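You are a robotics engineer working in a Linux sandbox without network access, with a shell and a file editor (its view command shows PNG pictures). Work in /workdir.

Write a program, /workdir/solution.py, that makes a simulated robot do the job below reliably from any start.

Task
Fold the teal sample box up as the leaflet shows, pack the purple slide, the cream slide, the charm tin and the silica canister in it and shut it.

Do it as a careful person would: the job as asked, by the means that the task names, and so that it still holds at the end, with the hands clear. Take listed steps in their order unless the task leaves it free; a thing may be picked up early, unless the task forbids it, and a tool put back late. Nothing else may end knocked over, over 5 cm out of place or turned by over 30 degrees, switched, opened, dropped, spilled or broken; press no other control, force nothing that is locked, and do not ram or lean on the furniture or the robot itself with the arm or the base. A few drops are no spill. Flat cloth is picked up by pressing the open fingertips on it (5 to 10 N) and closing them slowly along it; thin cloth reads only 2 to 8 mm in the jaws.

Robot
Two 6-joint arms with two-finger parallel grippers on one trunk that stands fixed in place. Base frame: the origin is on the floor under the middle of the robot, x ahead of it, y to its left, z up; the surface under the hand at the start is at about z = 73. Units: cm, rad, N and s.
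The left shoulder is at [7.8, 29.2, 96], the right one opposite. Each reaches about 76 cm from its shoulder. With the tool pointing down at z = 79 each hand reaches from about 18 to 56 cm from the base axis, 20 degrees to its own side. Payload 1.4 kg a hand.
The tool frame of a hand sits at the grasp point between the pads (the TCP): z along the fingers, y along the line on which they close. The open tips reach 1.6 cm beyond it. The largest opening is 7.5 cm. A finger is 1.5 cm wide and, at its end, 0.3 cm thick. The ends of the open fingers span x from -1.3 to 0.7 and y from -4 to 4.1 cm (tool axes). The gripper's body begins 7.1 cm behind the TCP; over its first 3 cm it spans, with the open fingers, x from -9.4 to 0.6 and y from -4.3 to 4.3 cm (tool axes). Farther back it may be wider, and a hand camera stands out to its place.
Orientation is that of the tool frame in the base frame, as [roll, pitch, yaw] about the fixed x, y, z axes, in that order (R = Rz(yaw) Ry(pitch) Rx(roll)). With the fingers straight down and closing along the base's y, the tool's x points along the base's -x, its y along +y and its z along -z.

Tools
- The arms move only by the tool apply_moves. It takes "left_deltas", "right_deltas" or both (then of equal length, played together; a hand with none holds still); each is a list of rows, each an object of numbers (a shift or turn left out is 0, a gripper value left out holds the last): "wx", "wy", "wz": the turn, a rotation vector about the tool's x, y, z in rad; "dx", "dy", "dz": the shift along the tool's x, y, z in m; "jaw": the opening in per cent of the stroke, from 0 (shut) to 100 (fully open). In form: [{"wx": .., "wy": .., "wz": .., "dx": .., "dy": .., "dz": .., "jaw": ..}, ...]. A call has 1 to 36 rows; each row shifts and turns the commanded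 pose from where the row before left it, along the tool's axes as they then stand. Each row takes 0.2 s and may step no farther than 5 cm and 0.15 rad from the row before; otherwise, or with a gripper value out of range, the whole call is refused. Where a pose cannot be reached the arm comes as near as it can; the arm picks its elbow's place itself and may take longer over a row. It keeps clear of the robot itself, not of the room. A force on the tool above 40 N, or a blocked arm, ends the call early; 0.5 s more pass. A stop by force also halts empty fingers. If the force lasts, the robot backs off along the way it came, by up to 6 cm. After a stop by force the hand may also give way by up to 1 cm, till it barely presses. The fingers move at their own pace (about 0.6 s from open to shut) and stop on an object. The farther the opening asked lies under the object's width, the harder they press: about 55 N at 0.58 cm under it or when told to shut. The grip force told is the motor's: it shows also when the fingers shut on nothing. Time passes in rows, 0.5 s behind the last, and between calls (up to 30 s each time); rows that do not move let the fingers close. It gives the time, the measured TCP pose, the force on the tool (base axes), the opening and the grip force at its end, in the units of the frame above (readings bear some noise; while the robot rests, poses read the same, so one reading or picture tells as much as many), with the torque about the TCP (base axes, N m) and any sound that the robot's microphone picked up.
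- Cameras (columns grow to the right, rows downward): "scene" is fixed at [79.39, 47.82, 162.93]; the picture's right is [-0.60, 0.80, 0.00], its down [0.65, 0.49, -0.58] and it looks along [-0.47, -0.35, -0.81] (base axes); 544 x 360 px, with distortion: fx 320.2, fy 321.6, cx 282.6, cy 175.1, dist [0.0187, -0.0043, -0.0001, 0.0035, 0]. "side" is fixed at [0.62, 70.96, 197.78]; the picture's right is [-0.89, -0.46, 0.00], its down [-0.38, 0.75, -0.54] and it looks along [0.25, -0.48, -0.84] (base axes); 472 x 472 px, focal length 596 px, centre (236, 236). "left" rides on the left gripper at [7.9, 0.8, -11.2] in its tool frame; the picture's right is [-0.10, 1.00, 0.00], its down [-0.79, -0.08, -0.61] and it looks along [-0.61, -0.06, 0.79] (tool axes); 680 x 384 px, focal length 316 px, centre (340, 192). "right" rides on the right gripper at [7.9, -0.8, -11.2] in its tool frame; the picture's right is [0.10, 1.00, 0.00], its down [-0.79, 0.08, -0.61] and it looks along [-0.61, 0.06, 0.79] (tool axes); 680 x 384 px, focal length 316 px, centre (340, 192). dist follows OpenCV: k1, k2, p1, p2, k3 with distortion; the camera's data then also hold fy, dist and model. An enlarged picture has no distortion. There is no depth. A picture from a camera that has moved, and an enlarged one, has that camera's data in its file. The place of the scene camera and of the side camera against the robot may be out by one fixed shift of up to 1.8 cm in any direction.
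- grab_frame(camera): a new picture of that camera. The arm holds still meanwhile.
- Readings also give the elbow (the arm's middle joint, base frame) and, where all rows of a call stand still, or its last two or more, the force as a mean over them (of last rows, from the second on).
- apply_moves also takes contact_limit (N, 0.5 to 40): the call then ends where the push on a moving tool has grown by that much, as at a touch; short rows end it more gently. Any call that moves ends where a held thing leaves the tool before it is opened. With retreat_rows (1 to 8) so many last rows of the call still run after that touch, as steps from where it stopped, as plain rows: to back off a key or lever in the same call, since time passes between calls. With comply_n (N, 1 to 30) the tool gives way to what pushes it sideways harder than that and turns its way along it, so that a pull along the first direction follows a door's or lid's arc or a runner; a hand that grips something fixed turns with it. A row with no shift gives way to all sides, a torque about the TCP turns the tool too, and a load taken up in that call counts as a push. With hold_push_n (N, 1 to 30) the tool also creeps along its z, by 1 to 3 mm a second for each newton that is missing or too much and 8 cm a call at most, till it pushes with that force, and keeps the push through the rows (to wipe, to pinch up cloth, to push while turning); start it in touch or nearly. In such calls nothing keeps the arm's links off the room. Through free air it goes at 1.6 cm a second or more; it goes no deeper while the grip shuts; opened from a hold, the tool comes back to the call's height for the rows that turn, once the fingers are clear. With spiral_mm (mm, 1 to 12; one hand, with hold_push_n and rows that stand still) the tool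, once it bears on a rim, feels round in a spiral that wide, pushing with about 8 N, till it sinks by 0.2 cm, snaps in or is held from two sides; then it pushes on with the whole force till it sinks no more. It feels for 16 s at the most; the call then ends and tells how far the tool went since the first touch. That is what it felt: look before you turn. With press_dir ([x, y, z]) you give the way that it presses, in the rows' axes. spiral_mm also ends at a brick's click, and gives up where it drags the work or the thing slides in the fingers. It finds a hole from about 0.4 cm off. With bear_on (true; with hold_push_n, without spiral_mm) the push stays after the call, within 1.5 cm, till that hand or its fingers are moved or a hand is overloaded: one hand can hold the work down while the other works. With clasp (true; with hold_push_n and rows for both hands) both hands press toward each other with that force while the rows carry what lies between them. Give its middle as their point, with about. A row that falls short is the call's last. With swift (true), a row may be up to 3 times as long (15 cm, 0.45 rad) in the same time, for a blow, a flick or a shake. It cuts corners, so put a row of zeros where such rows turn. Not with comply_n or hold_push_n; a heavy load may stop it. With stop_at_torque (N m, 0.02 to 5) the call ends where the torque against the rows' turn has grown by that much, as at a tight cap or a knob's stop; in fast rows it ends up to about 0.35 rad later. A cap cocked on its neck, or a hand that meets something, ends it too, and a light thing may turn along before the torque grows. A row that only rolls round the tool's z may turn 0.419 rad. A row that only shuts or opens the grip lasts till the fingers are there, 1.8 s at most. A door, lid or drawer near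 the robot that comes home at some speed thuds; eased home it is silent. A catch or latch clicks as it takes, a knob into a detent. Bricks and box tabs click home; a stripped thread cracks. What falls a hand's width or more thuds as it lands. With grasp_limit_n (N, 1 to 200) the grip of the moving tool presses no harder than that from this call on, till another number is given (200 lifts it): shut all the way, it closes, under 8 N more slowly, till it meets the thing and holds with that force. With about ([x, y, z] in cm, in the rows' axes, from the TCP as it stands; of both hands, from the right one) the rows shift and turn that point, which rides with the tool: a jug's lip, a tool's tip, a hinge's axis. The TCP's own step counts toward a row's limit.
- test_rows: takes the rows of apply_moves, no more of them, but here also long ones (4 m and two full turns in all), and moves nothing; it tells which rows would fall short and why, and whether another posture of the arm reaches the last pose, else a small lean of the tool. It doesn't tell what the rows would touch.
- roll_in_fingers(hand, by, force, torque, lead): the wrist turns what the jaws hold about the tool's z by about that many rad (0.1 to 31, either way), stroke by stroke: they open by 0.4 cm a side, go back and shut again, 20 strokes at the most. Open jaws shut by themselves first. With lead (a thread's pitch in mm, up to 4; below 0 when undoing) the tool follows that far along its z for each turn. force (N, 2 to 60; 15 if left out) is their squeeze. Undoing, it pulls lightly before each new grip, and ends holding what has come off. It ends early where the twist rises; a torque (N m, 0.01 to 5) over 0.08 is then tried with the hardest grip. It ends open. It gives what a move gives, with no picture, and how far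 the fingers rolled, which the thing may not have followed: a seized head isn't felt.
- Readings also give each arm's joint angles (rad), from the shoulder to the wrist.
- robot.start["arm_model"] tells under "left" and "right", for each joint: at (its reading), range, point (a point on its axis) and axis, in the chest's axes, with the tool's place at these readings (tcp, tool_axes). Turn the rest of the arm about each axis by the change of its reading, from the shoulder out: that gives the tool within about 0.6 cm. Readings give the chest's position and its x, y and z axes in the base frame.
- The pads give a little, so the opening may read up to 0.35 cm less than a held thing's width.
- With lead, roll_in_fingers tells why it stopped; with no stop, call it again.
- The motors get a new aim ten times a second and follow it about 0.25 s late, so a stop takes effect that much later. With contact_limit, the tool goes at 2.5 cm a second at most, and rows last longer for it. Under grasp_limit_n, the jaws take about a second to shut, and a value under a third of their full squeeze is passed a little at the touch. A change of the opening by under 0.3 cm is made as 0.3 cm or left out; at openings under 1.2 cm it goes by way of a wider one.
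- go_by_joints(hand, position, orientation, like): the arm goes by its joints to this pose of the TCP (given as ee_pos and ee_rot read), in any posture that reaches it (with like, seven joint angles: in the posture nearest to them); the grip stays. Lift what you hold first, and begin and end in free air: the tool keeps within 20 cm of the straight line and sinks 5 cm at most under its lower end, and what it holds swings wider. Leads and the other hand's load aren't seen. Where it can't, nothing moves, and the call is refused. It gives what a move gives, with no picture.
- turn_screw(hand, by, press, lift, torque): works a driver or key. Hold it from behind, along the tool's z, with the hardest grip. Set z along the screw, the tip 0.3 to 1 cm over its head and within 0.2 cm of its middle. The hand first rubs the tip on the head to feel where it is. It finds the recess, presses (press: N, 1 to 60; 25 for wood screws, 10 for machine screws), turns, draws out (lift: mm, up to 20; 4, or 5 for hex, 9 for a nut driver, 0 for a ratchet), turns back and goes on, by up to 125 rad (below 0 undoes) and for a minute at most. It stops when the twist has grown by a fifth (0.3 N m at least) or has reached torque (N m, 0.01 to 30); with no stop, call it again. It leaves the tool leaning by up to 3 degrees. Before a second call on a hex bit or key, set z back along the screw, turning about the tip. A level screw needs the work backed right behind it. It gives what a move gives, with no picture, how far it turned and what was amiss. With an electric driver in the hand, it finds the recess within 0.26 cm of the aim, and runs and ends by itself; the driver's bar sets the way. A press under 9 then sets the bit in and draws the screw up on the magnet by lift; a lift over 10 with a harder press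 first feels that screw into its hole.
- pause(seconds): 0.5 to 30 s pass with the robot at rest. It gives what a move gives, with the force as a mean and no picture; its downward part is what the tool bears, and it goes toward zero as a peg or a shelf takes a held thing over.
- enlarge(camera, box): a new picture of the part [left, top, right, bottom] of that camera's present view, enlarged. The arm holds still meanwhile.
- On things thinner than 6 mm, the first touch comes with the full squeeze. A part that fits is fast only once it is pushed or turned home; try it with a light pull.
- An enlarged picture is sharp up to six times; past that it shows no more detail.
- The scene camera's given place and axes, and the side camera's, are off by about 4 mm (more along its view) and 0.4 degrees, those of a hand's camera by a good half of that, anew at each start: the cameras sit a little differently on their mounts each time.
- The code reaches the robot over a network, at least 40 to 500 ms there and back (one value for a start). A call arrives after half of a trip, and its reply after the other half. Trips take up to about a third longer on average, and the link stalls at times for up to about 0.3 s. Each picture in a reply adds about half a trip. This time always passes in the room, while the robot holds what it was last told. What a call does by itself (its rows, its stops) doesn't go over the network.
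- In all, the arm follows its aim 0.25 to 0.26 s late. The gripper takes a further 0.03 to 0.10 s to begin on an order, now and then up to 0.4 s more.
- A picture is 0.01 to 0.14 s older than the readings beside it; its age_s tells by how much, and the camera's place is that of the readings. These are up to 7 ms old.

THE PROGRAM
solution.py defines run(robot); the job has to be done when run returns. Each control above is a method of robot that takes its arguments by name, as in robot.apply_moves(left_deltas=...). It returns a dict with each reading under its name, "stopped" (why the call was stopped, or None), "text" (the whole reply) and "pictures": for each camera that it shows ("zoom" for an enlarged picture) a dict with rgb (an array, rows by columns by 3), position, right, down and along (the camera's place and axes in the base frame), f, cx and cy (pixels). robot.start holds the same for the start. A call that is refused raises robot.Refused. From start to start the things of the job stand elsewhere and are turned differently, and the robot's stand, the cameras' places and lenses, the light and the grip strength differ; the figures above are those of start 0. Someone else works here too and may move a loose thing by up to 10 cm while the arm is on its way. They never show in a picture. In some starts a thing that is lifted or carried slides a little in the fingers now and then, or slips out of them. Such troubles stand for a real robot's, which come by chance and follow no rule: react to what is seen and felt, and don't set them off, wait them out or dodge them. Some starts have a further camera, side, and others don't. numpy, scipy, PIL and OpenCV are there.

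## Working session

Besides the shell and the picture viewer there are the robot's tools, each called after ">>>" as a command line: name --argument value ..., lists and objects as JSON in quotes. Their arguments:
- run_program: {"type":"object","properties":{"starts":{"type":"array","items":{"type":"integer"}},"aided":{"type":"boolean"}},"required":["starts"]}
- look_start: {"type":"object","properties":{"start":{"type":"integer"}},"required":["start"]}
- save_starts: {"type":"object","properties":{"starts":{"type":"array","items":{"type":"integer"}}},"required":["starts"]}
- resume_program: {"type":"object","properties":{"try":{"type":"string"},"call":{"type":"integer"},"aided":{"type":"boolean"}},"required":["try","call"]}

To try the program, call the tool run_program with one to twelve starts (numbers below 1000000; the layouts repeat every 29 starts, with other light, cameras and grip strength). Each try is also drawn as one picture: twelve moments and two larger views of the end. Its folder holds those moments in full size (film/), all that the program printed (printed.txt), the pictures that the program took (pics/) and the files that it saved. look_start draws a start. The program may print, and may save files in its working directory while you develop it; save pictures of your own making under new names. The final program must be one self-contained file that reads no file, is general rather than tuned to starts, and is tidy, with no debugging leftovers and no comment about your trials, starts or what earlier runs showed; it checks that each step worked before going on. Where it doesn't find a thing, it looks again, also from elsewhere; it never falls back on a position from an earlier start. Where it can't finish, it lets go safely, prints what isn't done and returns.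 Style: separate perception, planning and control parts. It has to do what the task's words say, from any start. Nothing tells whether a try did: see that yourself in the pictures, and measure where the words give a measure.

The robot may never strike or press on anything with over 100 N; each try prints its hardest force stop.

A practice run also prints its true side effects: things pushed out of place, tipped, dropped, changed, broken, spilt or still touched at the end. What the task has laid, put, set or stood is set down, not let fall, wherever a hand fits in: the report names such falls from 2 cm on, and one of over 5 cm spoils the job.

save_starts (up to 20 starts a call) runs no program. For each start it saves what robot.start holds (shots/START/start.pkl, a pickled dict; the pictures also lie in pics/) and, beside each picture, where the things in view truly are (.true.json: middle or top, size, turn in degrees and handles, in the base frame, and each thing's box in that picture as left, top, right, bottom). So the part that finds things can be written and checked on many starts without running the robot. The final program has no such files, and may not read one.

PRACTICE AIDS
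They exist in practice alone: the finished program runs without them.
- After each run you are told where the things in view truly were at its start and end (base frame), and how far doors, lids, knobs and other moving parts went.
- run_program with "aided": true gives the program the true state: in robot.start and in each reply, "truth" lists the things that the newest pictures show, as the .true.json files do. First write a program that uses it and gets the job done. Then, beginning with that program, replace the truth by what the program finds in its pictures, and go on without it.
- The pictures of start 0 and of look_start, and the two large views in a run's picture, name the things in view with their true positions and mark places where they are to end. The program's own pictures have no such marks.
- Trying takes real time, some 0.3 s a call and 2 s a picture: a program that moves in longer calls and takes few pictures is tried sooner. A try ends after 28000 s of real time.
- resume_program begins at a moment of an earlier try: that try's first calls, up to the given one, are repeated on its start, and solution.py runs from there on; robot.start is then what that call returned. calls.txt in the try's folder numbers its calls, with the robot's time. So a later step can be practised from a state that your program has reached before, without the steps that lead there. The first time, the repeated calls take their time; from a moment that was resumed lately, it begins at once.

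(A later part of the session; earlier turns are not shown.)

```bash
cd /workdir; cat src/d_control.py src/e_worker.py
```

```text
# ======================================================================================================
# Control
# ======================================================================================================

MOST_ROWS = 36


def row_between(A, B):
    step = inverse(A) @ B
    values = (*step[:3, 3] / 100, *turn_vector(step[:3, :3]))
    return dict(zip(("dx", "dy", "dz", "wx", "wy", "wz"), map(float, values)))


def legs(starts, goals, pace):
    """For each hand the poses from its start to its goal, in as many even steps as the slowest needs."""
    gaps = [gap(starts[hand], goals[hand]) for hand in goals]
    count = max(math.ceil(max(distance / pace, angle / min(0.145, 0.04 * pace), 1)) for distance, angle in gaps)
    return [{hand: between(starts[hand], goals[hand], (i + 1) / count) for hand in goals} for i in range(count)]


class Stopped(Exception):
    """A move ended early."""


class Arms:
    """Turns aims into rows, and keeps track of what is commanded and what is read."""

    def __init__(self, robot, belief):
        self.robot, self.belief = robot, belief
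        self.grips = dict.fromkeys(HANDS, FULL_GRIP)
        self.carrying = dict.fromkeys(HANDS, False)
        self.clicks = 0
        self.take(robot.start)
        self.commands = dict(self.poses)
        self.told_openings = dict(self.openings)

    def take(self, reading):
        self.reading = reading
        self.clicks += str(reading.get("heard")).count("click")
        self.poses = {hand: read_pose(reading, hand) for hand in HANDS}
        self.joints = {hand: self.belief.arms[hand].solve(self.poses[hand])[0] for hand in HANDS}
        self.openings = {hand: reading[hand + "_gripper_width"] for hand in HANDS}

    def tool(self, hand):
        """Where the tool truly is."""
        return self.belief.arms[hand].tool(self.belief.actual(hand, self.joints[hand]))

    def view(self, camera):
        picture = self.robot.grab_frame(camera=camera)["pictures"][camera]
        return View(camera, picture, self.joints, self.openings)

    def trailing(self, hand, aim):
        """How far the tool trails an aim along its push, and how far one more newton would bring it."""
        arm, way = self.belief.arms[hand], unit(aim.push)
        joints = self.belief.actual(hand, self.joints[hand])
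        levers = arm.torques(joints, aim.at, way)
        tool = arm.tool(joints - LINK_GIVE * arm.torques(joints, aim.at, aim.push))
        return (moved(aim.pose, aim.at) - moved(tool, aim.at)) @ way, 100 * levers ** 2 @ (MOTOR_GIVE + LINK_GIVE)

    def follow(self, hand, aims):
        """Takes the aims in turn; at those that are felt, the push is fitted to what the card needs."""
        extra, batch = 0.0, []
        for aim in aims:
            if not (aim.feel and np.any(aim.push)):
                batch.append(aim)
            else:
                planned = np.linalg.norm(aim.push)
                aim = replace(aim, push=max(planned + extra, 0.1) * unit(aim.push))
                self.pass_through({hand: batch + [aim]})
                lag, give = self.trailing(hand, aim)
                extra, batch = np.clip(extra + 0.7 * lag / give, -0.8 * planned, 8), []
        if batch:
            self.pass_through({hand: batch})

    def pass_through(self, aims):
        """Takes the hands through equally long lists of aims, in step; the first hand's set pace and grip."""
        goals = {hand: self.belief.arms[hand].tool(commanded_joints(self.belief, hand, aims[hand])[0]) for hand in aims}
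        for grip, leading in itertools.groupby(enumerate(next(iter(aims.values()))), lambda item: item[1].grip):
            path, last = [], self.commands
            for i, aim in leading:
                goal, openings = {hand: goals[hand][i] for hand in aims}, {hand: aims[hand][i].opening for hand in aims}
                path += [(poses, openings) for poses in legs(last, goal, aim.pace) + [goal] * aim.wait]
                last = goal
            self.play(path, grip)

    def play(self, path, grip):
        """Plays a path of (poses, openings). Card that slides out of the fingers does not end it.

        A stop makes both arms go slack, so a hand that holds the box down has to lean on it anew.
        """
        while path:
            wanted = dict(self.commands)
            why = self.send(path[:MOST_ROWS], grip)
            if not why:
                path = path[MOST_ROWS:]
                continue
            row = re.search(r"row (\d+)", why)
            if "left the tool" not in why or not row or any(self.carrying[hand] for hand in path[0][0]):
                raise Stopped(why)
            path = path[min(int(row.group(1)), len(path) - 1):]
            for goals in ({hand: wanted[hand] for hand in HANDS if hand not in path[0][0]}, path[0][0]):
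                if goals:
                    self.send([(poses, self.told_openings | path[0][1]) for poses in legs(self.commands, goals, 3)], None)

    def send(self, path, grip):
        """One call of the robot; returns why it ended early, if it did."""
        arguments = {}
        for hand in path[0][0]:
            rows = arguments[hand + "_deltas"] = []
            for poses, openings in path:
                rows.append(row_between(self.commands[hand], poses[hand]))
                if len(rows) == 1 or openings[hand] != self.told_openings[hand]:
                    rows[-1]["jaw"] = float(np.clip(100 * openings[hand] / FULL_OPENING, 0, 100))
                self.commands[hand], self.told_openings[hand] = poses[hand], openings[hand]
            if grip not in (None, self.grips[hand]):
                arguments["grasp_limit_n"] = self.grips[hand] = grip
        self.take(self.robot.apply_moves(**arguments))
        why = self.reading["stopped"] or ("out of reach" if "out of reach" in self.reading["text"] else None)
        if why:
            self.commands = dict(self.poses)
        return why

    def travel(self, hand, poses, aim):
        """Takes a hand through free air to an aim."""
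        aims = [Aim(T, aim.opening, pace=4, grip=aim.grip) for T in poses]
        self.follow(hand, aims[:-1] + [replace(aim, pace=2.5, wait=2)])
        distance, angle = gap(self.commands[hand], self.poses[hand])
        if distance > 0.6 or angle > 0.025:
            self.commands[hand] = self.poses[hand]
            self.follow(hand, [replace(aim, wait=2)])

    def set_fingers(self, hand, opening):
        if abs(opening - self.told_openings[hand]) > 0.5:
            self.play([({hand: self.commands[hand]}, {hand: opening})] * 4, FULL_GRIP)

    def allows(self, paths):
        """Asks the robot whether the hands can take these poses, one after the other, with the fingers as they are."""
        total = sum(len(path) for path in paths.values())
        rows, done = {}, 0
        for hand, path in paths.items():
            poses = [self.commands[hand], *path]
            moves = [row_between(a, b) for a, b in zip(poses, poses[1:])]
            rows[hand + "_deltas"] = [{"dx": 0.0}] * done + moves + [{"dx": 0.0}] * (total - done - len(moves))
            done += len(moves)
        try:
            return not any("fall short" in key for key in self.robot.test_rows(**rows))
        except self.robot.Refused:
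            return False


# ======================================================================================================
# Control: strokes made with an eye on the box and the samples
# ======================================================================================================

SIDES = dict(zip(HANDS, (1, -1)))
PARKED = {hand: pose((30, 36 * s, 98), tool_axes(-EZ, -EX)) for hand, s in SIDES.items()}
OVERLOOKS = [((30, 14, 102), (0.15, 0, -1), (-1, 0, 0)), ((44, 16, 104), (0.45, -0.35, -1), (0.3, 1, 0)),
             ((36, 8, 90), (0.2, -0.3, -1), (-1, -0.6, 0)), ((46, 26, 104), (0.5, 0.2, -1), (-0.2, -1, 0)),
             ((50, 34, 98), (0.4, 0, -1), (-1, 0, 0)), ((30, 26, 102), (0, 0, -1), (0, -1, 0)),
             ((30, 36, 98), (0, 0, -1), (-1, 0, 0))]
PATCHES = lifted(list(itertools.product((68, 52, 36), (-10, -30, -50, 10, 30, 50))), TABLE)


class Unreachable(Unfinished):
    """No stroke of the kind can be made."""


class Worker:
    def __init__(self, robot):
        self.belief = Belief(robot.start)
        self.arms = Arms(robot, self.belief)
        self.view = self.table = None
        self.table_shades = {}
        self.samples = {}
        self.other_shapes = []
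        self.tried = []

    @property
    def box(self):
        return self.belief.box

    @property
    def obstacles(self):
        fixed = self.table.obstacles if self.table else np.zeros((0, 3))
        return np.vstack([fixed, *(thing.cloud() for thing in (*self.samples.values(), *self.other_shapes))])

    def things_besides(self, name):
        return np.vstack([self.table.obstacles, *(sample.cloud() for sample in self.samples.values() if sample.name != name)])

    # Free air

    def route(self, hand, start, goal):
        idle = Aim(self.arms.tool(other(hand)), self.arms.openings[other(hand)])
        things = np.vstack([self.box.cloud(), self.obstacles, hand_points(idle)])
        return route(self.belief.arms[hand], start, goal, things, 7 if self.arms.carrying[hand] else 3)

    def go(self, hand, aim):
        self.arms.travel(hand, self.route(hand, self.arms.tool(hand), aim.pose), aim)

    def park(self, *hands):
        for hand in hands:
            if gap(self.arms.tool(hand), PARKED[hand])[0] > 3:
                self.go(hand, Aim(PARKED[hand], FULL_OPENING))

    def withdraw(self):
        """Lets go of any card and takes both hands away, the higher one first; one at the trunk first moves off it."""
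        for hand in sorted(HANDS, key=lambda hand: -self.arms.tool(hand)[2, 3]):
            tool, opening = self.arms.tool(hand), min(self.arms.openings[hand] + 1.2, FULL_OPENING)
            tool = shifted(tool, np.clip(25 - tool[0, 3], 0, 2) * EX)
            for aim in (Aim(tool, opening, wait=3), Aim(self.route(hand, tool, PARKED[hand])[0], opening)):
                with contextlib.suppress(Stopped):
                    self.arms.follow(hand, [aim])
            with contextlib.suppress(Stopped):
                self.park(hand)

    # Choosing strokes

    def path(self, strokes, most, back=True):
        """The poses of one hand's strokes, with the ways to them and back, thinned out."""
        hand = strokes[0].hand
        last, aims = self.arms.tool(hand), []
        for stroke in strokes:
            aims += [Aim(T, 0) for T in self.route(hand, last, stroke.aims[0].pose)[:-1]] + stroke.aims
            last = aims[-1].pose
        aims += [Aim(T, 0) for T in self.route(hand, last, PARKED[hand]) if back]
        poses = self.belief.arms[hand].tool(commanded_joints(self.belief, hand, aims)[0])
        return list(poses[np.unique(np.linspace(0, len(poses) - 1, most).round().astype(int))])

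    def first_allowed(self, plans):
        """The first plan, a row of strokes for one hand, that the robot can follow with the other hand parked."""
        for strokes in plans[:12]:
            self.park(other(strokes[0].hand))
            if self.arms.allows({strokes[0].hand: self.path(strokes, 34)}):
                return strokes
        raise Unreachable("a hand cannot get there")

    def choose(self, strokes):
        return self.first_allowed([[stroke] for stroke in ranked(self.belief, strokes, self.obstacles, 12)])[0]

    def choose_held(self, strokes, holding):
        self.park(*HANDS)
        for stroke, hold in itertools.islice(best_pairs(self.belief, strokes, holding, self.obstacles), 25):
            self.arms.set_fingers(stroke.hand, stroke.widest)
            if self.arms.allows({hold.hand: self.path([hold], 8, False), stroke.hand: self.path([stroke], 28)}):
                return stroke, hold
        raise Unreachable("the two hands cannot get there together")

    # Making strokes

    def begin(self, stroke):
        """Takes a hand to its stroke, looks once more, and returns the aims moved to where the box is."""
        planned = stroke.aims[0].box.place
        self.go(stroke.hand, stroke.aims[0])
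        lost = not self.look(stroke.hand) and (mismatch(self.view, self.box) > (0.25, 0.6)).any()
        distance, angle = gap(planned, self.box.place)
        if lost or distance > 3.5 or angle > 0.2:
            raise Stopped("the box has moved")
        return displaced(stroke, self.box.place @ inverse(planned)).aims

    def varied(self, strokes):
        """The strokes, with less merit for those that are like one made before."""
        for stroke in strokes:
            stroke.merit -= 0.4 * sum(stroke.is_like(earlier) for earlier in self.tried)
            yield stroke

    def make(self, strokes):
        stroke = self.choose(self.varied(strokes))
        self.tried.append(stroke)
        self.arms.follow(stroke.hand, self.begin(stroke))

    def make_held(self, strokes, spots, press=20):
        """Makes a stroke while the other hand pins the box down at one of the spots."""
        spots = [spot for spot in spots if self.table.inset(self.box.point(*spot)) > 2.5]
        stroke, hold = self.choose_held(self.varied(strokes), lambda hand: holding_strokes(self.box, hand, spots, press))
        self.tried.append(stroke)
        pinning = self.begin(hold)
        self.arms.follow(hold.hand, pinning)
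        self.arms.follow(stroke.hand, self.begin(stroke))
        self.park(stroke.hand)
        self.arms.follow(hold.hand, pinning[-2::-1])

    # Looking

    def look(self, hand, anywhere=False, otherwise=None):
        """Takes a picture and learns from it; what lies in the box goes where the box has gone."""
        self.view, before = self.arms.view(hand), self.box
        fit = self.belief.update(self.view, anywhere, otherwise)
        for sample in self.samples.values():
            if lies_in(before, sample):
                self.samples[sample.name] = sample.after(self.box.place @ inverse(before.place))
        return fit

    def look_at(self, points, distances, liking, earlier, otherwise=None):
        """Looks at some points from a side that is not among the earlier ones, and adds it to these."""
        def merits(lines):
            return liking(lines) - sum(2 * np.exp(8 * (lines @ line - 1)) for line in earlier)

        try:
            stroke = self.choose(viewing_strokes(self.belief, self.box, points, self.box.cloud()[::25], distances, merits))
            earlier.append(unit((stroke.aims[0].pose @ self.belief.cameras[stroke.hand])[:3, 3] - points.mean(0)))
            self.go(stroke.hand, stroke.aims[0])
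        except Stopped as stop:
            self.withdraw()
            raise Unreachable("a camera cannot get there") from stop
        return self.look(stroke.hand, otherwise=otherwise)

    def inspect(self, before, expected, *watched):
        """Finds out where the box lies and how far the creases are folded that a move should have bent.

        It looks from one side after another till the watched creases are made out, as expected or as before.
        """
        expected, watched, earlier, fit = dict(expected), list(watched), [], None
        self.other_shapes = [self.box.folded({name: before[name] + share * (expected[name] - before[name]) for name in expected})
                             for share in (0, 0.33, 0.67, 1)]
        for guess, spread, doubt in ((expected, 5, 0), (expected, 9, 0.3), (before, 5, 0.3), (before, 9, 0.3),
                                     (expected, 14, 0.3), (before, 14, 0.3), (expected, 14, 0.5), (before, 14, 0.5)):
            self.belief.loosen("place", (1, 1, 3))
            self.belief.loosen("creases", [4 * (spread > 10 and not fit)] * len(CREASES))
            for name in expected:
                self.belief.expect({name: guess[name]}, spread + doubt * abs(expected[name] - before[name]))
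            box, name, fit = self.box, watched[0] if watched else "base", None
            with contextlib.suppress(Unreachable):
                fit = self.look_at(moved(box.frames[name], SURFACES[name][::3]), (22, 28), partial(telling, box, name), earlier,
                                   {name: (before if guess is expected else expected)[name] for name in expected})
            for name in [name for name in watched if fit and fit.shows(name) and (self.belief.spread(name) < 2.5 or len(earlier) > 1)]:
                watched.remove(name)
                del expected[name]
            if fit and not watched:
                self.other_shapes = []
                return
        raise Unfinished("the box cannot be made out")

    def survey(self):
        """Finds the blank, learns the arms' errors from it, maps the table and finds the samples."""
        views, found = [], False
        for hand in HANDS * 2:
            if found and len(views) >= 2 * len(OVERLOOKS):
                break
            for place, fingers, camera in np.array(OVERLOOKS) * (1, SIDES[hand], 1):
                with contextlib.suppress(Stopped):
                    self.park(other(hand))
                    self.go(hand, Aim(pose(place, tool_axes(fingers, camera)), FULL_OPENING))
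                found = bool(self.look(hand, not found)) or found
                views.append(self.view)
        if not found:
            raise Unfinished("the box is not to be seen")
        for view in views:
            self.belief.locate(view)
        self.table_shades = {hand: table_shade([view for view in views if view.camera == hand], self.box) for hand in HANDS}
        for view in views:
            view.tones = Tones(view, self.table_shades[view.camera])
        self.table = Table(views, self.box.cloud())
        for sample in SAMPLES:
            self.samples[sample.name] = self.sighted(views, sample) or self.search(sample, views)
        self.table = Table(views, np.vstack([thing.cloud() for thing in (self.box, *self.samples.values())]))

    def sighted(self, views, sample):
        for view in views:
            view.tones = view.tones or Tones(view, self.table_shades[view.camera])
        others = [known for name, known in self.samples.items() if name != sample.name]
        return best_sighting(views, self.box, sample, lambda seen: (
            self.table.inset(seen.spine()).min() > -5 and all(known.room(seen.spine()) > 0 for known in others)))

    def search(self, sample, views):
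        """Looks for a sample where it was last, then further and further from there; adds the views taken."""
        patches, earlier = PATCHES[self.table.inset(PATCHES) > -5], []
        if sample.place is not None:
            last = sample.spine().mean(0)
            patches = [last] * 3 + sorted(patches, key=lambda patch: np.linalg.norm(patch - last))
        for i, patch in enumerate(patches):
            close = sample.place is not None and i < 2
            with contextlib.suppress(Unreachable):
                self.look_at(patch + BALL * (sample.radius + 4 * sample.is_slide if close else 9) * (1, 1, 0.3),
                             (20, 25) if close else (27, 32), lambda lines: 4 * lines[:, 2], earlier if close else [])
                views.append(self.view)
                if seen := self.sighted([self.view], sample):
                    return seen
        raise Unfinished(f"the {sample.name} is not to be seen")

    def find(self, name):
        """Finds a sample again, and with it those in the box that the same view bares."""
        self.samples[name] = self.search(self.samples[name], [])
        for sample in self.samples.values():
            if sample.name != name and lies_in(self.box, sample) and is_in_sight(self.view, self.box, sample):
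                seen = self.sighted([self.view], sample)
                if seen and seen.distance(sample) < 3:
                    self.samples[sample.name] = seen
        return self.samples[name]

    # Moving things

    def drag(self, goal):
        """Slides the box to a place with a fingertip of each hand."""
        box, rows = self.box, (-17 if self.box.angles["front"] < 20 else -2, 22)
        ends = []
        for hand, y in zip(HANDS, rows if box.direction(EY)[1] < 0 else rows[::-1]):
            spots = [(x, y) for x in (0, 4, -4, 7, -7)
                     if min(self.table.inset(shape.point(x, y)) for shape in (box, box.at(goal))) > 2]
            ends.append(ranked(self.belief, dragging_strokes(box, hand, spots, goal), self.obstacles, 12))
        self.park(*HANDS)
        for pair in sorted(itertools.product(*ends), key=lambda pair: -pair[0].merit - pair[1].merit
                           - comfort(arm_room(self.belief, *pair), 7))[:12]:
            if self.arms.allows({stroke.hand: self.path([stroke], 18, False) for stroke in pair}):
                return self.arms.pass_through({stroke.hand: self.begin(stroke) for stroke in pair})
        raise Unreachable("the box cannot be slid")

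    def holds_something(self, hand):
        return 1.5 < self.arms.openings[hand] < FULL_OPENING - 0.8

    def carry(self, sample, places, into_box, most_tilt):
        """Takes a sample to one of the places, or else draws it nearer; where it then is remains to be seen."""
        del self.samples[sample.name]
        try:
            grasps = self.varied(grasping_strokes(self.box, self.table, sample, into_box, most_tilt))
            plans = best_carriages(self.belief, self.box, sample, grasps, places, self.obstacles)
            if not into_box:
                drawings = self.varied(drawing_strokes(self.belief, self.box, sample, np.vstack([self.obstacles, self.box.cloud()])))
                plans[:0] = [[drawing] for drawing in ranked(self.belief, drawings, self.obstacles, 6)
                             if not plans or drawing.merit > plans[0][0].merit]
            first, *setting = self.first_allowed(plans)
            seen = self.sighted_from(first, sample)
            if not seen:
                return
            first, sample = displaced(first, flat_pose(*seen.place) @ inverse(flat_pose(*sample.place))), seen
            if not setting:
                self.tried.append(first)
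                self.arms.follow(first.hand, first.aims)
                way = first.aims[-1].pose[:3, 3] - first.aims[0].pose[:3, 3]
                sample = trailed(sample, unit(way), round(np.linalg.norm(way)))[-1]
            elif self.take_up(first, sample) and self.set_down(*setting, into_box, first):
                sample = sample.after(setting[0].aims[2].pose @ inverse(first.aims[2].pose))
        finally:
            self.belief.loosen("place", (1, 1, 3))
            self.arms.carrying = dict.fromkeys(HANDS, False)
            self.samples[sample.name] = sample

    def sighted_from(self, stroke, sample):
        """Takes a hand to its stroke and returns the sample as it shows from there; None if it has been moved."""
        self.go(stroke.hand, stroke.aims[0])
        self.look(stroke.hand)
        if unit(self.view.pose[:3, 3] - sample.spine().mean(0))[2] < 0.6:
            return sample
        seen = self.sighted([self.view], sample)
        if seen:
            return seen if np.linalg.norm(seen.spine() - sample.spine(), axis=1).max() < 2.5 else None
        return None if is_gone(self.view, sample) else sample

    def take_up(self, grasp, sample):
        """Returns whether the sample hangs in the fingers. What is only caught by its edge is left where it stands."""
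        hand = grasp.hand
        self.arms.follow(hand, grasp.aims[:4])
        self.arms.carrying[hand] = sample.fills(self.arms.openings[hand])
        if not self.arms.carrying[hand]:
            self.tried.append(grasp)
            self.arms.follow(hand, [replace(grasp.aims[2], wait=4), *grasp.aims[1::-1]])
            return False
        with contextlib.suppress(Stopped):
            self.arms.follow(hand, grasp.aims[4:])
        return self.holds_something(hand)

    def set_down(self, setting, into_box, grasp):
        """Returns whether the sample got there. If its way is barred twice, it goes back to where it was taken."""
        hand = setting.hand
        for stroke in (setting, setting, replace(grasp, aims=grasp.aims[::-1])):
            with contextlib.suppress(Stopped):
                if into_box and stroke is setting:
                    aims = self.begin(stroke)
                else:
                    aims = stroke.aims
                    self.go(hand, aims[0])
                if self.holds_something(hand):
                    self.arms.follow(hand, aims)
                    return stroke is setting
            if not self.holds_something(hand) or self.arms.told_openings[hand] > 0:
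                break
        raise Stopped("the sample has left the fingers")
```

```bash
cd /workdir; cat src/f_task.py; cat dev/dbg.py; cat dev/g4.py
```

```text
# ======================================================================================================
# The task
# ======================================================================================================

TRIES = 6
PIN_SPOTS = list(itertools.product((-4, 0, 4), (-17, -11, -5, 5, 11, 17)))
ROLLED = {"front": 89.5, "top": 80, "inner": 99, "side+": 89, "side-": 89}
SPRUNG = {"front": 48, "top": 45, "inner": 58}


def easing(*values):
    """What is asked for at one try after another; the last value stays."""
    return itertools.chain(values, itertools.repeat(values[-1]))


class Job(Worker):
    """The leaflet's steps. Each is repeated till a look shows that it has worked."""

    def attempt(self, move, *arguments):
        try:
            move(*arguments)
        except Stopped:
            self.withdraw()

    def repeat(self, what, done, move, expected, *watched, failed=None, at_least=0):
        """Makes a move till it is done; `expected` and `failed` are the creases' angles if it works and if not."""
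        for count in range(TRIES):
            before = self.box.angles
            if count >= at_least and done(before):
                return
            self.attempt(move)
            self.inspect(before | (failed or {}), expected, *watched)
        if not done(self.box.angles):
            raise Unfinished(what)

    def bring(self, kinds, barred):
        """Slides the box to the station that suits some kinds of strokes best, unless they go about as well where it lies."""
        def worth(place):
            bests = [ranked(self.belief, kind(self.box.at(place)), self.obstacles, 6) for kind in kinds]
            return sum(best[0].merit if best else -6 for best in bests) - sum(3 for x in barred if abs(x - place[0]) < 1.2)

        def suits(enough):
            place = place_of(self.box.place)
            return abs(place[1] - places[0, 1]) < 3 and abs(wrapped(place[2] - places[0, 2])) < 5 and worth(place) > enough

        places = stations(self.box, self.table)
        if not suits(-0.6):
            worths = np.array([worth(place) for place in places])
            best = np.argmax(np.convolve(np.pad(worths, 1, "edge"), (1, 2, 1), "valid") - abs(places[:, 0] - 40.5) / 5)
            wanted = easing(*worths[best] - (0.5, 0.5, 0.8, 2, 4))
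            with contextlib.suppress(Unfinished):
                self.repeat("the box cannot be slid", lambda _: suits(next(wanted)), lambda: self.drag(places[best]), {})

    def work(self, kind, spots=None, press=20, then=()):
        """Makes a stroke of some kind, at a place that suits it and those that then follow; spots are for pinning."""
        barred = []
        for last in (False, False, True):
            self.bring((kind, *then), barred)
            try:
                return self.make_held(kind(self.box), spots, press) if spots else self.make(kind(self.box))
            except Unreachable:
                if last:
                    raise
                barred.append(self.box.place[0, 3])

    def far_first(self, kind):
        return sorted((kind + "+", kind + "-"), key=lambda name: -self.box.crease(name)[0][0])

    def move_sample(self, name, places, done, into_box=False, most_tilt=55):
        for _ in range(TRIES):
            sample = self.find(name)
            if done(sample):
                return
            self.attempt(self.carry, sample, places(sample), into_box, most_tilt)
        if not done(self.find(name)):
            raise Unfinished(f"the {name} cannot be moved")

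    def put_aside(self, name, room):
        """Sets a sample down within easy reach, where it has this room."""
        sample = self.find(name)
        places = resting_places(self.belief, sample, self.table, np.vstack([self.things_besides(name), self.box.cloud()]), room)
        self.move_sample(name, lambda _: places,
                         lambda seen: any(seen.distance(seen.at(place)) < 2.2 for _, place in places))

    def make_room(self):
        room = work_zone(self.box, stations(self.box, self.table))
        for name in list(self.samples):
            if room(self.samples[name]) < 0:
                self.put_aside(name, room)

    def sweep(self, name, spots, places, outermost=None, **how):
        """Folds a panel up. If it lies flat, its free edge is first raised far enough for a finger to get under it."""
        outermost = outermost or name
        bent = FRONT if name == "front" else [name]
        sweeps = partial(sweeping_strokes, name=name, places=places, outermost=outermost, **how)

        def lifts(box):
            return lifting_strokes(box, outermost, places) if self.table.inset(box.crease(outermost)[0]) > 1.5 else ()

        self.repeat(f"the {outermost} cannot be raised", lambda now: sum(now[crease] for crease in bent) > 6.5,
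                    lambda: self.work(lifts, then=[sweeps]), dict.fromkeys(bent, 10 / len(bent)), outermost)
        self.work(sweeps, spots)

    def fold_sides(self):
        for side in self.far_first("side"):
            wanted = easing(86.5, 86.5, 84, 80, 76)
            self.repeat(f"the {side} wall does not stand", lambda now: now[side] > next(wanted),
                        lambda: self.sweep(side, PIN_SPOTS, (-4.5, 0, 4.5), end=139, depth=1.2, presses=(10, 18, 25, 31)),
                        {side: 87} | dict.fromkeys(children(side), -14), side)

    def right_sides(self):
        for side in ("side+", "side-"):
            wanted = easing(85, 83, 81, 79, 77)
            with contextlib.suppress(Unfinished):
                self.repeat(f"the {side} wall leans", lambda now: now[side] > next(wanted),
                            lambda: self.work(partial(righting_strokes, side=side), PIN_SPOTS), {side: 88}, side)

    def fold_ears(self):
        for ear in [ear for side in self.far_first("side")[::-1] for ear in children(side)]:
            side = PANELS[ear].parent
            self.repeat(f"the {ear} does not stay in", lambda now: now[ear] > 87,
                        lambda: self.work(partial(ear_strokes, name=ear, end=174), PIN_SPOTS), {ear: 93, side: 85}, ear, side)
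        self.right_sides()

    def lock_front(self, spots, places):
        """Rolls the inner wall in and presses it home; if its tabs miss their slots, it is wiped down once more."""
        def press():
            self.make(pressing_strokes(self.box, -7.0, RIM + 0.3, 15, (*FRONT, "base")))

        self.repeat("the inner wall springs out", lambda now: now["front"] > 82 and now["top"] + now["inner"] > 160,
                    lambda: self.work(rolling_strokes, spots), ROLLED, "front", failed=SPRUNG)
        press()
        if self.arms.clicks < 2:
            self.make(seating_strokes(self.box, next(places)))
            press()

    def fold_front(self):
        spots = [(x, y) for x, y in PIN_SPOTS if y > 0]
        self.repeat("the front wall does not rise", lambda now: now["front"] > 28,
                    lambda: self.sweep("front", spots, (-1.5, 0, 1.5), "inner", end=92, depth=4.2, tilts=(55, 50, 45)),
                    {"front": 44, "top": 11, "inner": 3, "side+": 84, "side-": 84}, "front", "side+", "side-")
        self.right_sides()
        self.arms.clicks = 0
        self.repeat("the tabs do not click home", lambda _: self.arms.clicks >= 2,
                    partial(self.lock_front, spots, itertools.cycle((0, 3, -3))), ROLLED, "front", failed=SPRUNG)
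        self.belief.expect(dict.fromkeys(("front", "side+", "side-", "front ear+", "front ear-"), 89.7) | {"top": 84, "inner": 95.5}, 1)

    def fold_lid(self):
        spots = list(itertools.product((-5, 0, 5), (11, 16, 21)))
        for wing in self.far_first("wing"):
            self.repeat(f"the {wing} does not stand", lambda now: now[wing] > 89,
                        lambda: self.sweep(wing, spots, (-1, 0, 1), end=172, depth=1.4), {wing: 94}, wing)
        spots = list(itertools.product((-7, -4, 4, 7), (16.5, 18.5)))
        self.repeat("the flap does not stay bent", lambda now: now["flap"] > 40,
                    lambda: self.sweep("flap", spots, (-3, 0, 3), end=104, depth=1.4), {"flap": 54}, "flap")
        floor = list(itertools.product((-4, 0, 4), (-4, -2, 0)))
        self.repeat("the back wall does not rise", lambda now: now["back"] > 24,
                    lambda: self.work(raising_strokes, floor, 12), {"back": 33, "lid": 2, "flap": 54}, "back")

    def pack(self, name, again=False):
        """Puts a sample into the box. If the hand would have to lean far for that, it goes by way of a handier place."""
        def lies_well(sample):
            return is_packed(self.box, sample, -0.2 * again) and (again or leaves_room(self.box, sample))

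        def put_in(most_tilt):
            self.move_sample(name, lambda sample: slot_places(self.box, sample, self.things_besides(name)), lies_well, True, most_tilt)

        upright, leaning_far = partial(put_in, 30 if self.samples[name].is_slide else 20), partial(put_in, 47)
        aside = partial(self.put_aside, name, lambda sample: sample.room(self.box.cloud()) - 6)
        for move in (upright, aside, upright, leaning_far, aside, leaning_far):
            with contextlib.suppress(Unfinished):
                move()
            if is_packed(self.box, self.samples[name], -0.4):
                return
        raise Unfinished(f"the {name} cannot be packed")

    def check_packing(self):
        """Packs once more what later samples have pushed into the way of the lid."""
        for name in list(self.samples):
            self.pack(name, again=True)

    def over_flap(self, hand):
        """Takes a hand over the lid's front corner, looks there, and returns the aims that tuck the flap in."""
        self.arms.set_fingers(hand, 5.8)
        tucks = ranked(self.belief, tucking_strokes(self.box, hand), self.obstacles)
        tuck = next((tuck for tuck in tucks if self.arms.allows({hand: self.path([tuck], 30, False)})), None)
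        if not tuck:
            raise Unreachable("the flap cannot be reached")
        above = tuck.aims[0]
        self.go(hand, replace(above, pose=shifted(above.pose, 10 * self.box.direction(-EY))))
        self.arms.follow(hand, [replace(above, wait=2)])
        self.look(hand)
        return min(tucking_strokes(self.box, hand), key=lambda tuck: np.dot(gap(tuck.aims[0].pose, above.pose), (1, 20))).aims

    def tuck(self):
        """One hand pushes the lid half way over and then backs the wall; the other guides the flap in."""
        stroke, hold = self.choose_held(shutting_strokes(self.box), lambda hand: rim_holding_strokes(self.box, hand))
        pusher, tucker = stroke.hand, hold.hand
        pinning = self.begin(hold)
        self.arms.follow(tucker, pinning)
        pushing = self.begin(stroke)
        self.arms.follow(pusher, pushing)
        self.arms.follow(tucker, pinning[-2::-1])
        self.belief.expect({"back": 90}, 1.5)
        self.belief.expect({"lid": 52, "flap": self.box.angles["flap"]}, 4)
        tucking = self.over_flap(tucker)
        going, backing = backing_aims(self.box, pushing[-1], tucking[3:])
        self.arms.follow(tucker, tucking[:3])
        self.arms.follow(pusher, going)
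        self.arms.pass_through({tucker: tucking[3:], pusher: backing})
        self.arms.follow(pusher, [raised(backing[-1], 8)])

    def shut(self):
        self.samples.clear()
        self.repeat("the flap is not tucked in", lambda now: now["back"] + now["lid"] > 162, self.tuck,
                    {"back": 87, "lid": 82, "flap": 93}, "lid", failed={"back": 49, "lid": 41, "flap": 62})
        self.repeat("the lid is not down", lambda now: now["back"] + now["lid"] > 177, lambda: self.make(
            pressing_strokes(self.box, -3, self.box.point(0, 24, 0, "lid")[2] - TABLE, 10, (*LID, *FRONT))),
            {"back": 88, "lid": 93}, "lid", at_least=1)

    def steps(self):
        return [("finding the things", self.survey), ("making room", self.make_room),
                ("the side walls", self.fold_sides), ("the ears", self.fold_ears), ("the front wall", self.fold_front),
                ("the lid", self.fold_lid), *((f"packing the {s.name}", partial(self.pack, s.name)) for s in SAMPLES),
                ("checking the packing", self.check_packing), ("shutting the box", self.shut)]


def run(robot):
    job = Job(robot)
    steps = job.steps()
    try:
        while steps:
            steps[0][1]()
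            steps.pop(0)
        print("The box is folded, packed and shut.")
    except (Unfinished, Stopped, robot.Refused) as trouble:
        print(f"Stopped: {trouble}. Not done: {', '.join(name for name, _ in steps)}.")
    job.withdraw()


# ---------------------------------------------------------------- development only
import pickle, sys, time, os, traceback
np.set_printoptions(precision=2, suppress=True, linewidth=200)
TRUE_NAMES={'front':'front wall','top':'wall top','inner':'inner wall','back':'back wall','lid':'lid','flap':'lid flap','side+':'right side','side-':'left side','front ear+':'right front ear','front ear-':'left front ear','back ear+':'right back ear','back ear-':'left back ear','wing+':'right lid wing','wing-':'left lid wing'}
def short(n): return ''.join(w[0] for w in n[:-1].split())+n[-1] if n[-1] in '+-' else n
def f1(v): return '['+' '.join(f'{x:.1f}' for x in v)+']'
def f2(v): return '['+' '.join(f'{x:.2f}' for x in v)+']'
MUTE=set(); LOUD=False; CHEAT=False
class Spy:
    """wraps the robot: counts calls, keeps the truth, logs"""
    def __init__(s,robot,n=0):
        s.r=robot; s.start=robot.start; s.n=n; s.truth={}; s.fresh=set(); s.log=open('log.txt','w'); s.see(robot.start); s.Refused=robot.Refused; s.views=[]; s.mute=MUTE
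    def see(s,r):
        if r.get('truth'):
            t={t['name'].replace('teal sample box','').strip() or 'box':t for t in r['truth']}; s.truth.update(t); s.fresh=set(t)
    def __getattr__(s,name):
        def call(**kw):
            r=getattr(s.r,name)(**kw); s.n+=1; s.see(r)
            if name=='test_rows': s.log.write(f"{s.n} test {[ (k,v[:150]) for k,v in r.items() if 'short' in k]}\n")
            elif name!='grab_frame' and name!='enlarge':
                snd=[l for l in r['text'].split('\n') if 'sound' in l.lower() or 'heard' in l.lower() or 'click' in l.lower()]
                if 'out of reach' in r['text']: snd+=[re.sub(r'[\[\]]','',l)[:300] for l in r['text'].split('\n') if 'out of reach' in l]
                s.log.write(f"{s.n} {name} {[k for k in kw]} {r['stopped']} {snd} {s.line()}\n")
                if LOUD and (snd or r['stopped']): print('   call',s.n,r['stopped'],snd)
                if LOUD and 'out of reach' in r['text']: print('   call',s.n,[l[:400] for l in r['text'].split('\n') if 'out of reach' in l])
            s.log.flush(); return r
        return call
    def angles(s): return {k:s.truth[v]['now'] for k,v in TRUE_NAMES.items() if v in s.truth}
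    def place(s): b=s.truth['box']; return [b['centre'][0],b['centre'][1],b['yaw']]
    def line(s):
        if 'box' not in s.truth: return ''
        b=s.truth['box']
        return f1(s.place())+(f" t{b['tilt']}" if b['tilt'] else '')+' '+' '.join(f"{short(k)}={a:.0f}"+('' if TRUE_NAMES[k] in s.fresh else '?') for k,a in s.angles().items() if abs(a)>0.5 and k not in s.mute)
def cheat(belief,spy):
    belief.forget(belief.slots['place'],(.04,.04,.3),spy.place()); belief.expect(spy.angles(),0.5)
def drawn(view,box,k=1):
    im=cv2.resize(view.rgb,None,fx=k,fy=k,interpolation=cv2.INTER_CUBIC)
    for c in cv2.findContours(view.hidden,cv2.RETR_LIST,cv2.CHAIN_APPROX_SIMPLE)[0]: cv2.polylines(im,[c*k],True,(90,90,255),1)
    for n,p in PANELS.items():
        X=moved(box.frames[n],lifted(p.outline,CARD/2))
        for a,b in zip(X,np.roll(X,-1,0)):
            if view.local(a)[2]>2 and view.local(b)[2]>2:
                cv2.line(im,*[tuple(int(t) for t in np.round(((view.pixels(q)+.5)*k-.5)*8)) for q in(a,b)],(255,255,0),1,cv2.LINE_AA,3)
    return im
def save_png(name,im): cv2.imwrite(name,im[...,::-1])
def dump_state(spy,belief,arms,name,extra=None):
    st=dict(spy.start); st['pictures']={h:{k:v for k,v in st['pictures'][h].items() if k!='rgb'} for h in HANDS}
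    pickle.dump(dict(n=spy.n,start=st,mean=belief.mean,cov=belief.cov,last=belief.last_joints,cmd=arms.commands,told=arms.told_openings,grips=arms.grips,reading={k:v for k,v in arms.reading.items() if k!='pictures'},truth=spy.truth,extra=extra),open(f'ck_{name}.pkl','wb'))
    if name!=str(name) or name[0]!='c': spy.log.write(f'{spy.n} CK {name}\n')
def load_state(robot,path):
    d=pickle.load(open(path,'rb')); spy=Spy(robot,d['n']); spy.start=d['start']; spy.truth=d['truth']|spy.truth
    belief=Belief(d['start']); belief.mean,belief.cov,belief.last_joints=d['mean'],d['cov'],d['last']
    arms=Arms(spy,belief); arms.take(d['reading']); arms.commands,arms.told_openings,arms.grips=d['cmd'],d['told'],d['grips']
    return spy,belief,arms,d['extra']
def desc(s,box=None):
    T=s.aims[min(2,len(s.aims)-1)].pose
    if box: T=inverse(box.place)@T
    return f"{s.hand} m={s.merit:.2f} p={f1(T[:3,3])} z={f2(T[:3,2])} x={f2(T[:3,0])}"
def old_shades(ck,b):
    import glob
    b=copy.deepcopy(b); V=[]
    for f in sorted(glob.glob(os.path.dirname(ck)+'/v0[0-2]*.vw')):
        cam,told,focal,centre,rgb,joints,openings,truth,fresh,mean,*pre=pickle.load(open(f,'rb'))
        v=View(cam,dict(rgb=rgb,f=focal,cx=centre[0]+.5,cy=centre[1]+.5,position=told[:3,3],right=told[:3,0],down=told[:3,1],along=told[:3,2]),joints,openings)
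        b.mean=mean; b.last_joints=dict(joints); b.locate(v); hide_arms(v,b); V.append((cam,table_shade([v],b.box)))
    return {h:np.median([x for c,x in V if c==h] or [(.19,-.22,4.7)],0) for h in HANDS}
class DevJob(Job):
    def setup(s,robot,ck=None):
        if ck:
            s.spy,s.belief,s.arms,extra=load_state(robot,ck); s.view=s.table=None; s.samples={}; s.other_shapes=[]; s.tried=[]
            if extra:
                s.table=Table.__new__(Table); s.table.__dict__.update(extra['table'])
                s.samples={x.name:x.at(extra['samples'][x.name]) for x in SAMPLES if x.name in extra['samples']}
                s.belief.cameras=extra['cameras']; s.arms.clicks=extra.get('clicks',0); s.table_shades=extra.get('shades') or old_shades(ck,s.belief)
        else:
            s.spy=Spy(robot); Job.__init__(s,s.spy)
        s.tally=[]; return s
    def note(s,*a): s.spy.log.write(f"{s.spy.n} ## "+' '.join(map(str,a))+'\n'); s.spy.log.flush()
    def repeat(s,what,done,move,expected,*watched,**kw):
        n=[0]
        def counted():
            n[0]+=1; s.note('TRY',what,watched,n[0]); s.ck(f'c{s.spy.n}_{getattr(s,"step",1)-1}')
            try: move()
            except Stopped as e: s.note('STOPPED',e); s.tally.append('!'+str(e)[:60]); raise
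        try: Job.repeat(s,what,done,counted,expected,*watched,**kw)
        finally:
            if n[0]: s.tally.append((short(watched[0]) if watched else what.split()[1])+(f"={s.box.angles[watched[0]]:.0f}" if watched else '')+(f'x{n[0]}' if n[0]>1 else ''))
    def drag(s,goal): s.note('DRAG',f1(place_of(s.box.place)),f1(goal)); Job.drag(s,goal)
    def begin(s,stroke): s.note('BEGIN',desc(stroke,stroke.aims[0].box)); return Job.begin(s,stroke)
    def carry(s,sample,places,into_box,most_tilt):
        s.note('CARRY',sample.name,f1(sample.place),into_box,most_tilt); s.tally.append(sample.name[:4]+('>box' if into_box else '>table'))
        try: Job.carry(s,sample,places,into_box,most_tilt)
        except Stopped as e: s.note('STOPPED',e); s.tally.append('!'+str(e)[:60]); raise
        except Unreachable as e: s.tally.append('(no way)'); raise
    def sighted_from(s,g,x):
        if len(g.aims)>6: s.note('DRAW',desc(g)); s.tally.append('draw')
        return Job.sighted_from(s,g,x)
    def take_up(s,g,x):
        s.note('GRASP',desc(g)); r=Job.take_up(s,g,x); s.note('HELD',r,s.arms.openings[g.hand]); return r
    def sighted(s,views,sample):
        r=Job.sighted(s,views,sample); t=s.spy.truth.get(sample.name)
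        s.note('SIGHT',sample.name,r and f1(r.place),t and f1([*t['centre'],t['yaw'],t['tilt']])); return r
    def items(s):
        B=inverse(flat_pose(*s.spy.place())) if 'box' in s.spy.truth else np.eye(4)
        return ' '.join(f"{x.name[:4]}{f1(moved(B,s.spy.truth[x.name]['centre']))}"+(f"t{s.spy.truth[x.name]['tilt']}" if s.spy.truth[x.name]['tilt'] else '') for x in SAMPLES if x.name in s.spy.truth)
    def play(s,a=0,b=99):
        for i,(name,step) in list(enumerate(s.steps()))[a:b]:
            t=time.time(); s.note('STEP',name); s.tally=[]; s.step=i
            try: step()
            except (Unfinished,Stopped) as e:
                print('FAIL',name,s.spy.n,e,*s.tally,s.spy.line()); s.withdraw(); return False
            except Exception: print('CRASH',name,s.spy.n,traceback.format_exc()[-900:]); return False
            if s.tally or i==0: print(i,f'c{s.spy.n}',*s.tally,*([f1(place_of(s.table.frame))] if i==0 else []))
            s.ck(i)
        s.withdraw(); print('END',s.spy.line(),s.items()); return True
    def look(s,hand,*a,**k):
        pre=copy.deepcopy((s.belief.mean,s.belief.cov,s.belief.last_joints)); fit=Job.look(s,hand,*a,**k); v=s.view
        e=s.belief['place']-s.spy.place() if 'box' in s.spy.truth else np.zeros(3); e[2]=wrapped(e[2])
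        t=s.spy.angles(); bad=' '.join(f"{short(n)}{s.box.angles[n]:.0f}/{t[n]:.0f}" for n in t if TRUE_NAMES[n] in s.spy.fresh and abs(t[n]-s.box.angles[n])>3)
        s.spy.log.write(f"{s.spy.n} LOOK {hand} {fit.share() if fit else -1:.2f} n{fit.fitting.sum() if fit else 0} err{f1(e)} {bad}\n")
        cv2.imwrite(f'v{s.spy.n:03d}_{hand}.jpg',drawn(v,s.box)[...,::-1])
        pickle.dump((v.camera,v.told,v.focal,v.centre,v.rgb,v.joints,v.openings,s.spy.truth,s.spy.fresh,s.belief.mean,pre),open(f'v{s.spy.n:03d}_{hand}.vw','wb'))
        if CHEAT:
            wrong={n:t[n] for n in t if TRUE_NAMES[n] in s.spy.fresh and abs(t[n]-s.box.angles[n])>max(4,2*s.belief.spread(n))}
            if wrong: s.belief.expect(wrong,1); s.tally.append('~'+','.join(short(n) for n in wrong)+f'@{s.spy.n}')
        return fit
    def sync(s,tag=''):
        s.spy.grab_frame(camera='scene'); print(tag,s.spy.n,s.spy.line())
    def ck(s,name): dump_state(s.spy,s.belief,s.arms,name,dict(table=s.table.__dict__,samples={k:v.place for k,v in s.samples.items()},cameras=s.belief.cameras,clicks=s.arms.clicks,shades=s.table_shades) if s.table else None)
    def say(s,tag,h):
        M=inverse(s.box.place)@s.arms.tool(h); w=s.arms.openings[h]; r=s.arms.reading
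        print(tag,*[f1(moved(M,(-.45,sg*w/2,1.6))) for sg in(1,-1)],'w',w,'F',np.round(s.box.place[:3,:3].T@r.get(h+'_mean force',r[h+'_ft_force']),0),s.spy.line())
def devjob(robot,ck=None): return DevJob.__new__(DevJob).setup(robot,ck)
_take=Arms.take
def _logged_take(s,r):
    _take(s,r)
    if hasattr(s,'commands') and isinstance(s.robot,Spy):
        s.robot.log.write('      '+' | '.join(f"{h[0]} gap {gap(s.commands[h],s.poses[h])[0]:.1f} {np.degrees(gap(s.commands[h],s.poses[h])[1]):.0f}d F{f1(r.get(h+'_mean force',r[h+'_ft_force']))} w{s.openings[h]}" for h in HANDS)+'\n')
Arms.take=_logged_take
def stepwise(j,hand,aims,tag=''):
    for i,a in enumerate(aims):
        try: j.arms.follow(hand,[a])
        except Stopped as e: print('STOP',i,e); j.say(f'{tag}{i}',hand); return False
        j.say(f'{tag}{i} g{gap(j.arms.commands[hand],j.arms.poses[hand])[0]:.1f}',hand)
    return True
_trail=Arms.trailing
def _logged_trail(s,hand,aim):
    r=_trail(s,hand,aim); s.robot.log.write(f'      feel push {np.linalg.norm(aim.push):.1f} lag {r[0]:.2f} give {r[1]:.2f}\n'); return r
Arms.trailing=_logged_trail
def steps(j,st,aims,names):
    orig=j.arms.pass_through; k=[0]
    def pt(d):
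        (hand,batch),=d.items()
        for a in batch:
            orig({hand:[a]}); t=j.spy.angles(); M=inverse(j.box.place)@j.arms.tool(hand); w=j.arms.openings[hand]
            print(k[0],*[round(a.box.angles[n]) for n in names[:3]],'|',*[round(t[n]) for n in names],f1((moved(M,a.at)-moved(inverse(j.box.place)@a.pose,a.at))),f'w{w:.1f} G{j.arms.reading[hand+"_grasp_force"]:.0f} P{np.linalg.norm(a.push):.1f} g{gap(j.arms.commands[hand],j.arms.poses[hand])[0]:.1f}'); k[0]+=1
    j.arms.pass_through=pt
    try: j.arms.follow(st.hand,aims)
    finally: del j.arms.pass_through
def offjob(ck):
    class R: start={}; Refused=Exception
    os.makedirs('/workdir/tmp/mock',exist_ok=True); ck=os.path.abspath(ck); here=os.getcwd(); os.chdir('/workdir/tmp/mock'); j=devjob(R(),ck); os.chdir(here); return j
def why(j,strokes,n=6):
    out=[]
    for s in strokes:
        s.joints,m,strain=commanded_joints(j.belief,s.hand,s.aims)
        ms=j.belief.arms[s.hand].solve(np.array([a.pose for a in s.aims]))[1]
        cs=[clearance(replace(s,aims=[a]),j.obstacles) for a in s.aims] if m>0 else [-9]
        out.append((min(m,.05)+min(min(cs),.5)/100,f"{desc(s,j.box)} margin {m:.2f}@{ms.argmin()} strain {strain:.2f} clear {min(cs):.1f}@{np.argmin(cs)}"))
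    for _,l in sorted(out,reverse=True)[:n]: print(l)
def midjob(robot,run,ck,vw,n):
    """resume in the middle of a step: table and samples from a checkpoint, belief from before a look, arms at rest"""
    j=devjob(robot,f'/workdir/runs/{run}/ck_{ck}.pkl'); v=pickle.load(open(f'/workdir/runs/{run}/{vw}.vw','rb'))
    j.belief.mean,j.belief.cov,j.belief.last_joints=v[-1]; j.spy.truth=v[7]|{}; j.spy.see(robot.start); j.spy.n=n
    j.arms.take(robot.start); j.arms.commands=dict(j.arms.poses); j.arms.told_openings=dict(j.arms.openings); j.arms.grips=dict.fromkeys(HANDS,0)
    return j
def measured(j,hand,tag=''):
    """fingertips in the box's frame as a picture shows them, with the joints free"""
    b=copy.deepcopy(j.belief); v=j.arms.view(hand); b.expect(j.spy.angles(),1); b.carry_play(hand,v.joints[hand]); b.loosen((hand,'play'),np.radians([1]*6))
    b.locate(v); hide_arms(v,b); fit=max((b.fit(v,b.mean,(30,20,12,8,8,5,3)[k:]) for k in(0,2,3)),key=Fit.score); b.mean=fit.mean; b.locate(v)
    cv2.imwrite(f'm{j.spy.n:03d}.jpg',drawn(v,b.box)[...,::-1]); w=j.arms.openings[hand]
    def tips(bb):
        M=inverse(bb.box.place)@bb.arms[hand].tool(bb.actual(hand,v.joints[hand])); return ' '.join(f2(moved(M,(lowest_corner(M[:3,:3]),sg*w/2,1.6))) for sg in(1,-1))
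    print(tag,j.spy.n,f'{fit.share():.2f}','seen',tips(b),'read',tips(j.belief),'w',w,flush=True)
def tab(j,h,tag=''):
    t=j.spy.angles(); a=np.cumsum([t[n] for n in FRONT]); L=np.array([5.925,.65,5.875]); M=inverse(j.box.place)@j.arms.tool(h); r=j.arms.reading
    print(tag,f"{t['front']} {t['top']} {t['inner']} in {-L@np.cos(np.radians(a)):.2f} h {.125+L@np.sin(np.radians(a)):.2f} t{j.spy.truth['box']['tilt']} tip{f1(moved(M,TIP))} w{j.arms.openings[h]} G{r[h+'_grasp_force']:.0f} F{r.get(h+'_mean force',r[h+'_ft_force'])[2]:.0f} c{j.arms.clicks}",'STOP' if r['stopped'] else '')
def run(robot):
    import glob
    st=robot.start
    def off(p):
        r=pickle.load(open(p,'rb'))['reading']
        return sum(np.linalg.norm(np.subtract(r[h+'_ee_pos'],st[h+'_ee_pos'])) for h in HANDS)+abs(r['time_s']-st['time_s'])/50
    j=devjob(robot,min(['/workdir/runs/129_start418/ck_0.pkl','/workdir/runs/129_start430/ck_0.pkl','/workdir/runs/129_start434/ck_0.pkl','/workdir/runs/127_start414/ck_0.pkl'],key=off))
    for name in ('purple slide','cream slide'):
        if j.samples[name].place[0]>60:
            j.put_aside(name,lambda sample: sample.room(j.box.cloud()) - 6)
    print(j.tally); print(*[l for l in open('log.txt') if re.search('SIGHT|DRAW|GRASP|HELD|stopped',l)],sep='')
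```

```bash
cd /workdir; sed -n '/^36 /,/^43 /p' runs/131_start430/log.txt | cut -c1-250; python3 dev/mont.py 2 680 runs/131_start430/v035_left.jpg runs/131_start430/v038_left.jpg runs/131_start430/v043_left.jpg runs/131_start430/v046_left.jpg; grep -n "slide" src/a_geometry.py | head -30
```

```text
36 test []
36 ## DRAW left m=-3.32 p=[74.0 29.9 76.9] z=[0.82 -0.00 -0.57] x=[-0.57 0.00 -0.82]
37 apply_moves ['left_deltas'] None [] [49.6 -11.7 162.0] 
      l gap 0.3 0d F[0.9 -0.2 1.0] w7.5 | r gap 0.1 0d F[-0.6 0.6 0.3] w7.5
38 LOOK left -1.00 n0 err[0.1 0.4 0.8] 
39 apply_moves ['left_deltas'] None [] [49.6 -11.7 162.0] 
      l gap 5.0 8d F[7.5 -1.1 -0.2] w0.0 | r gap 0.1 0d F[-1.1 1.1 0.5] w7.5
40 apply_moves ['left_deltas'] None [] [49.6 -11.7 162.0] 
      l gap 0.6 1d F[-1.0 0.4 -2.9] w0.0 | r gap 0.1 0d F[0.1 0.0 0.2] w7.5
41 test []
42 apply_moves ['left_deltas'] None [] [49.6 -11.7 162.0] 
      l gap 0.3 1d F[-4.1 -0.8 0.2] w7.5 | r gap 0.1 0d F[-0.3 0.2 0.1] w7.5
43 LOOK left -1.00 n0 err[0.1 0.4 0.8] 
254:# Geometry: the samples, each made of convex parts. A slide's toe points along its y.
258:    """A piece of a slide's sole, from its (y, left edge, right edge) at some stations."""
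283:    def is_slide(self):
289:        return 4.1 if self.is_slide else 2 * self.radius
293:        return 2.2 < opening < 5.2 if self.is_slide else -0.22 < opening - self.width < 0.4
302:        return moved(flat_pose(*self.place), np.outer(np.linspace(-4.3, 4.3, 5) * self.is_slide, EY))
316:SAMPLES = [Sample("purple slide", SLIDE, 2.4, (-2.3, -2.1)), Sample("cream slide", SLIDE, 2.4, (-2.3, 4.0)),
```

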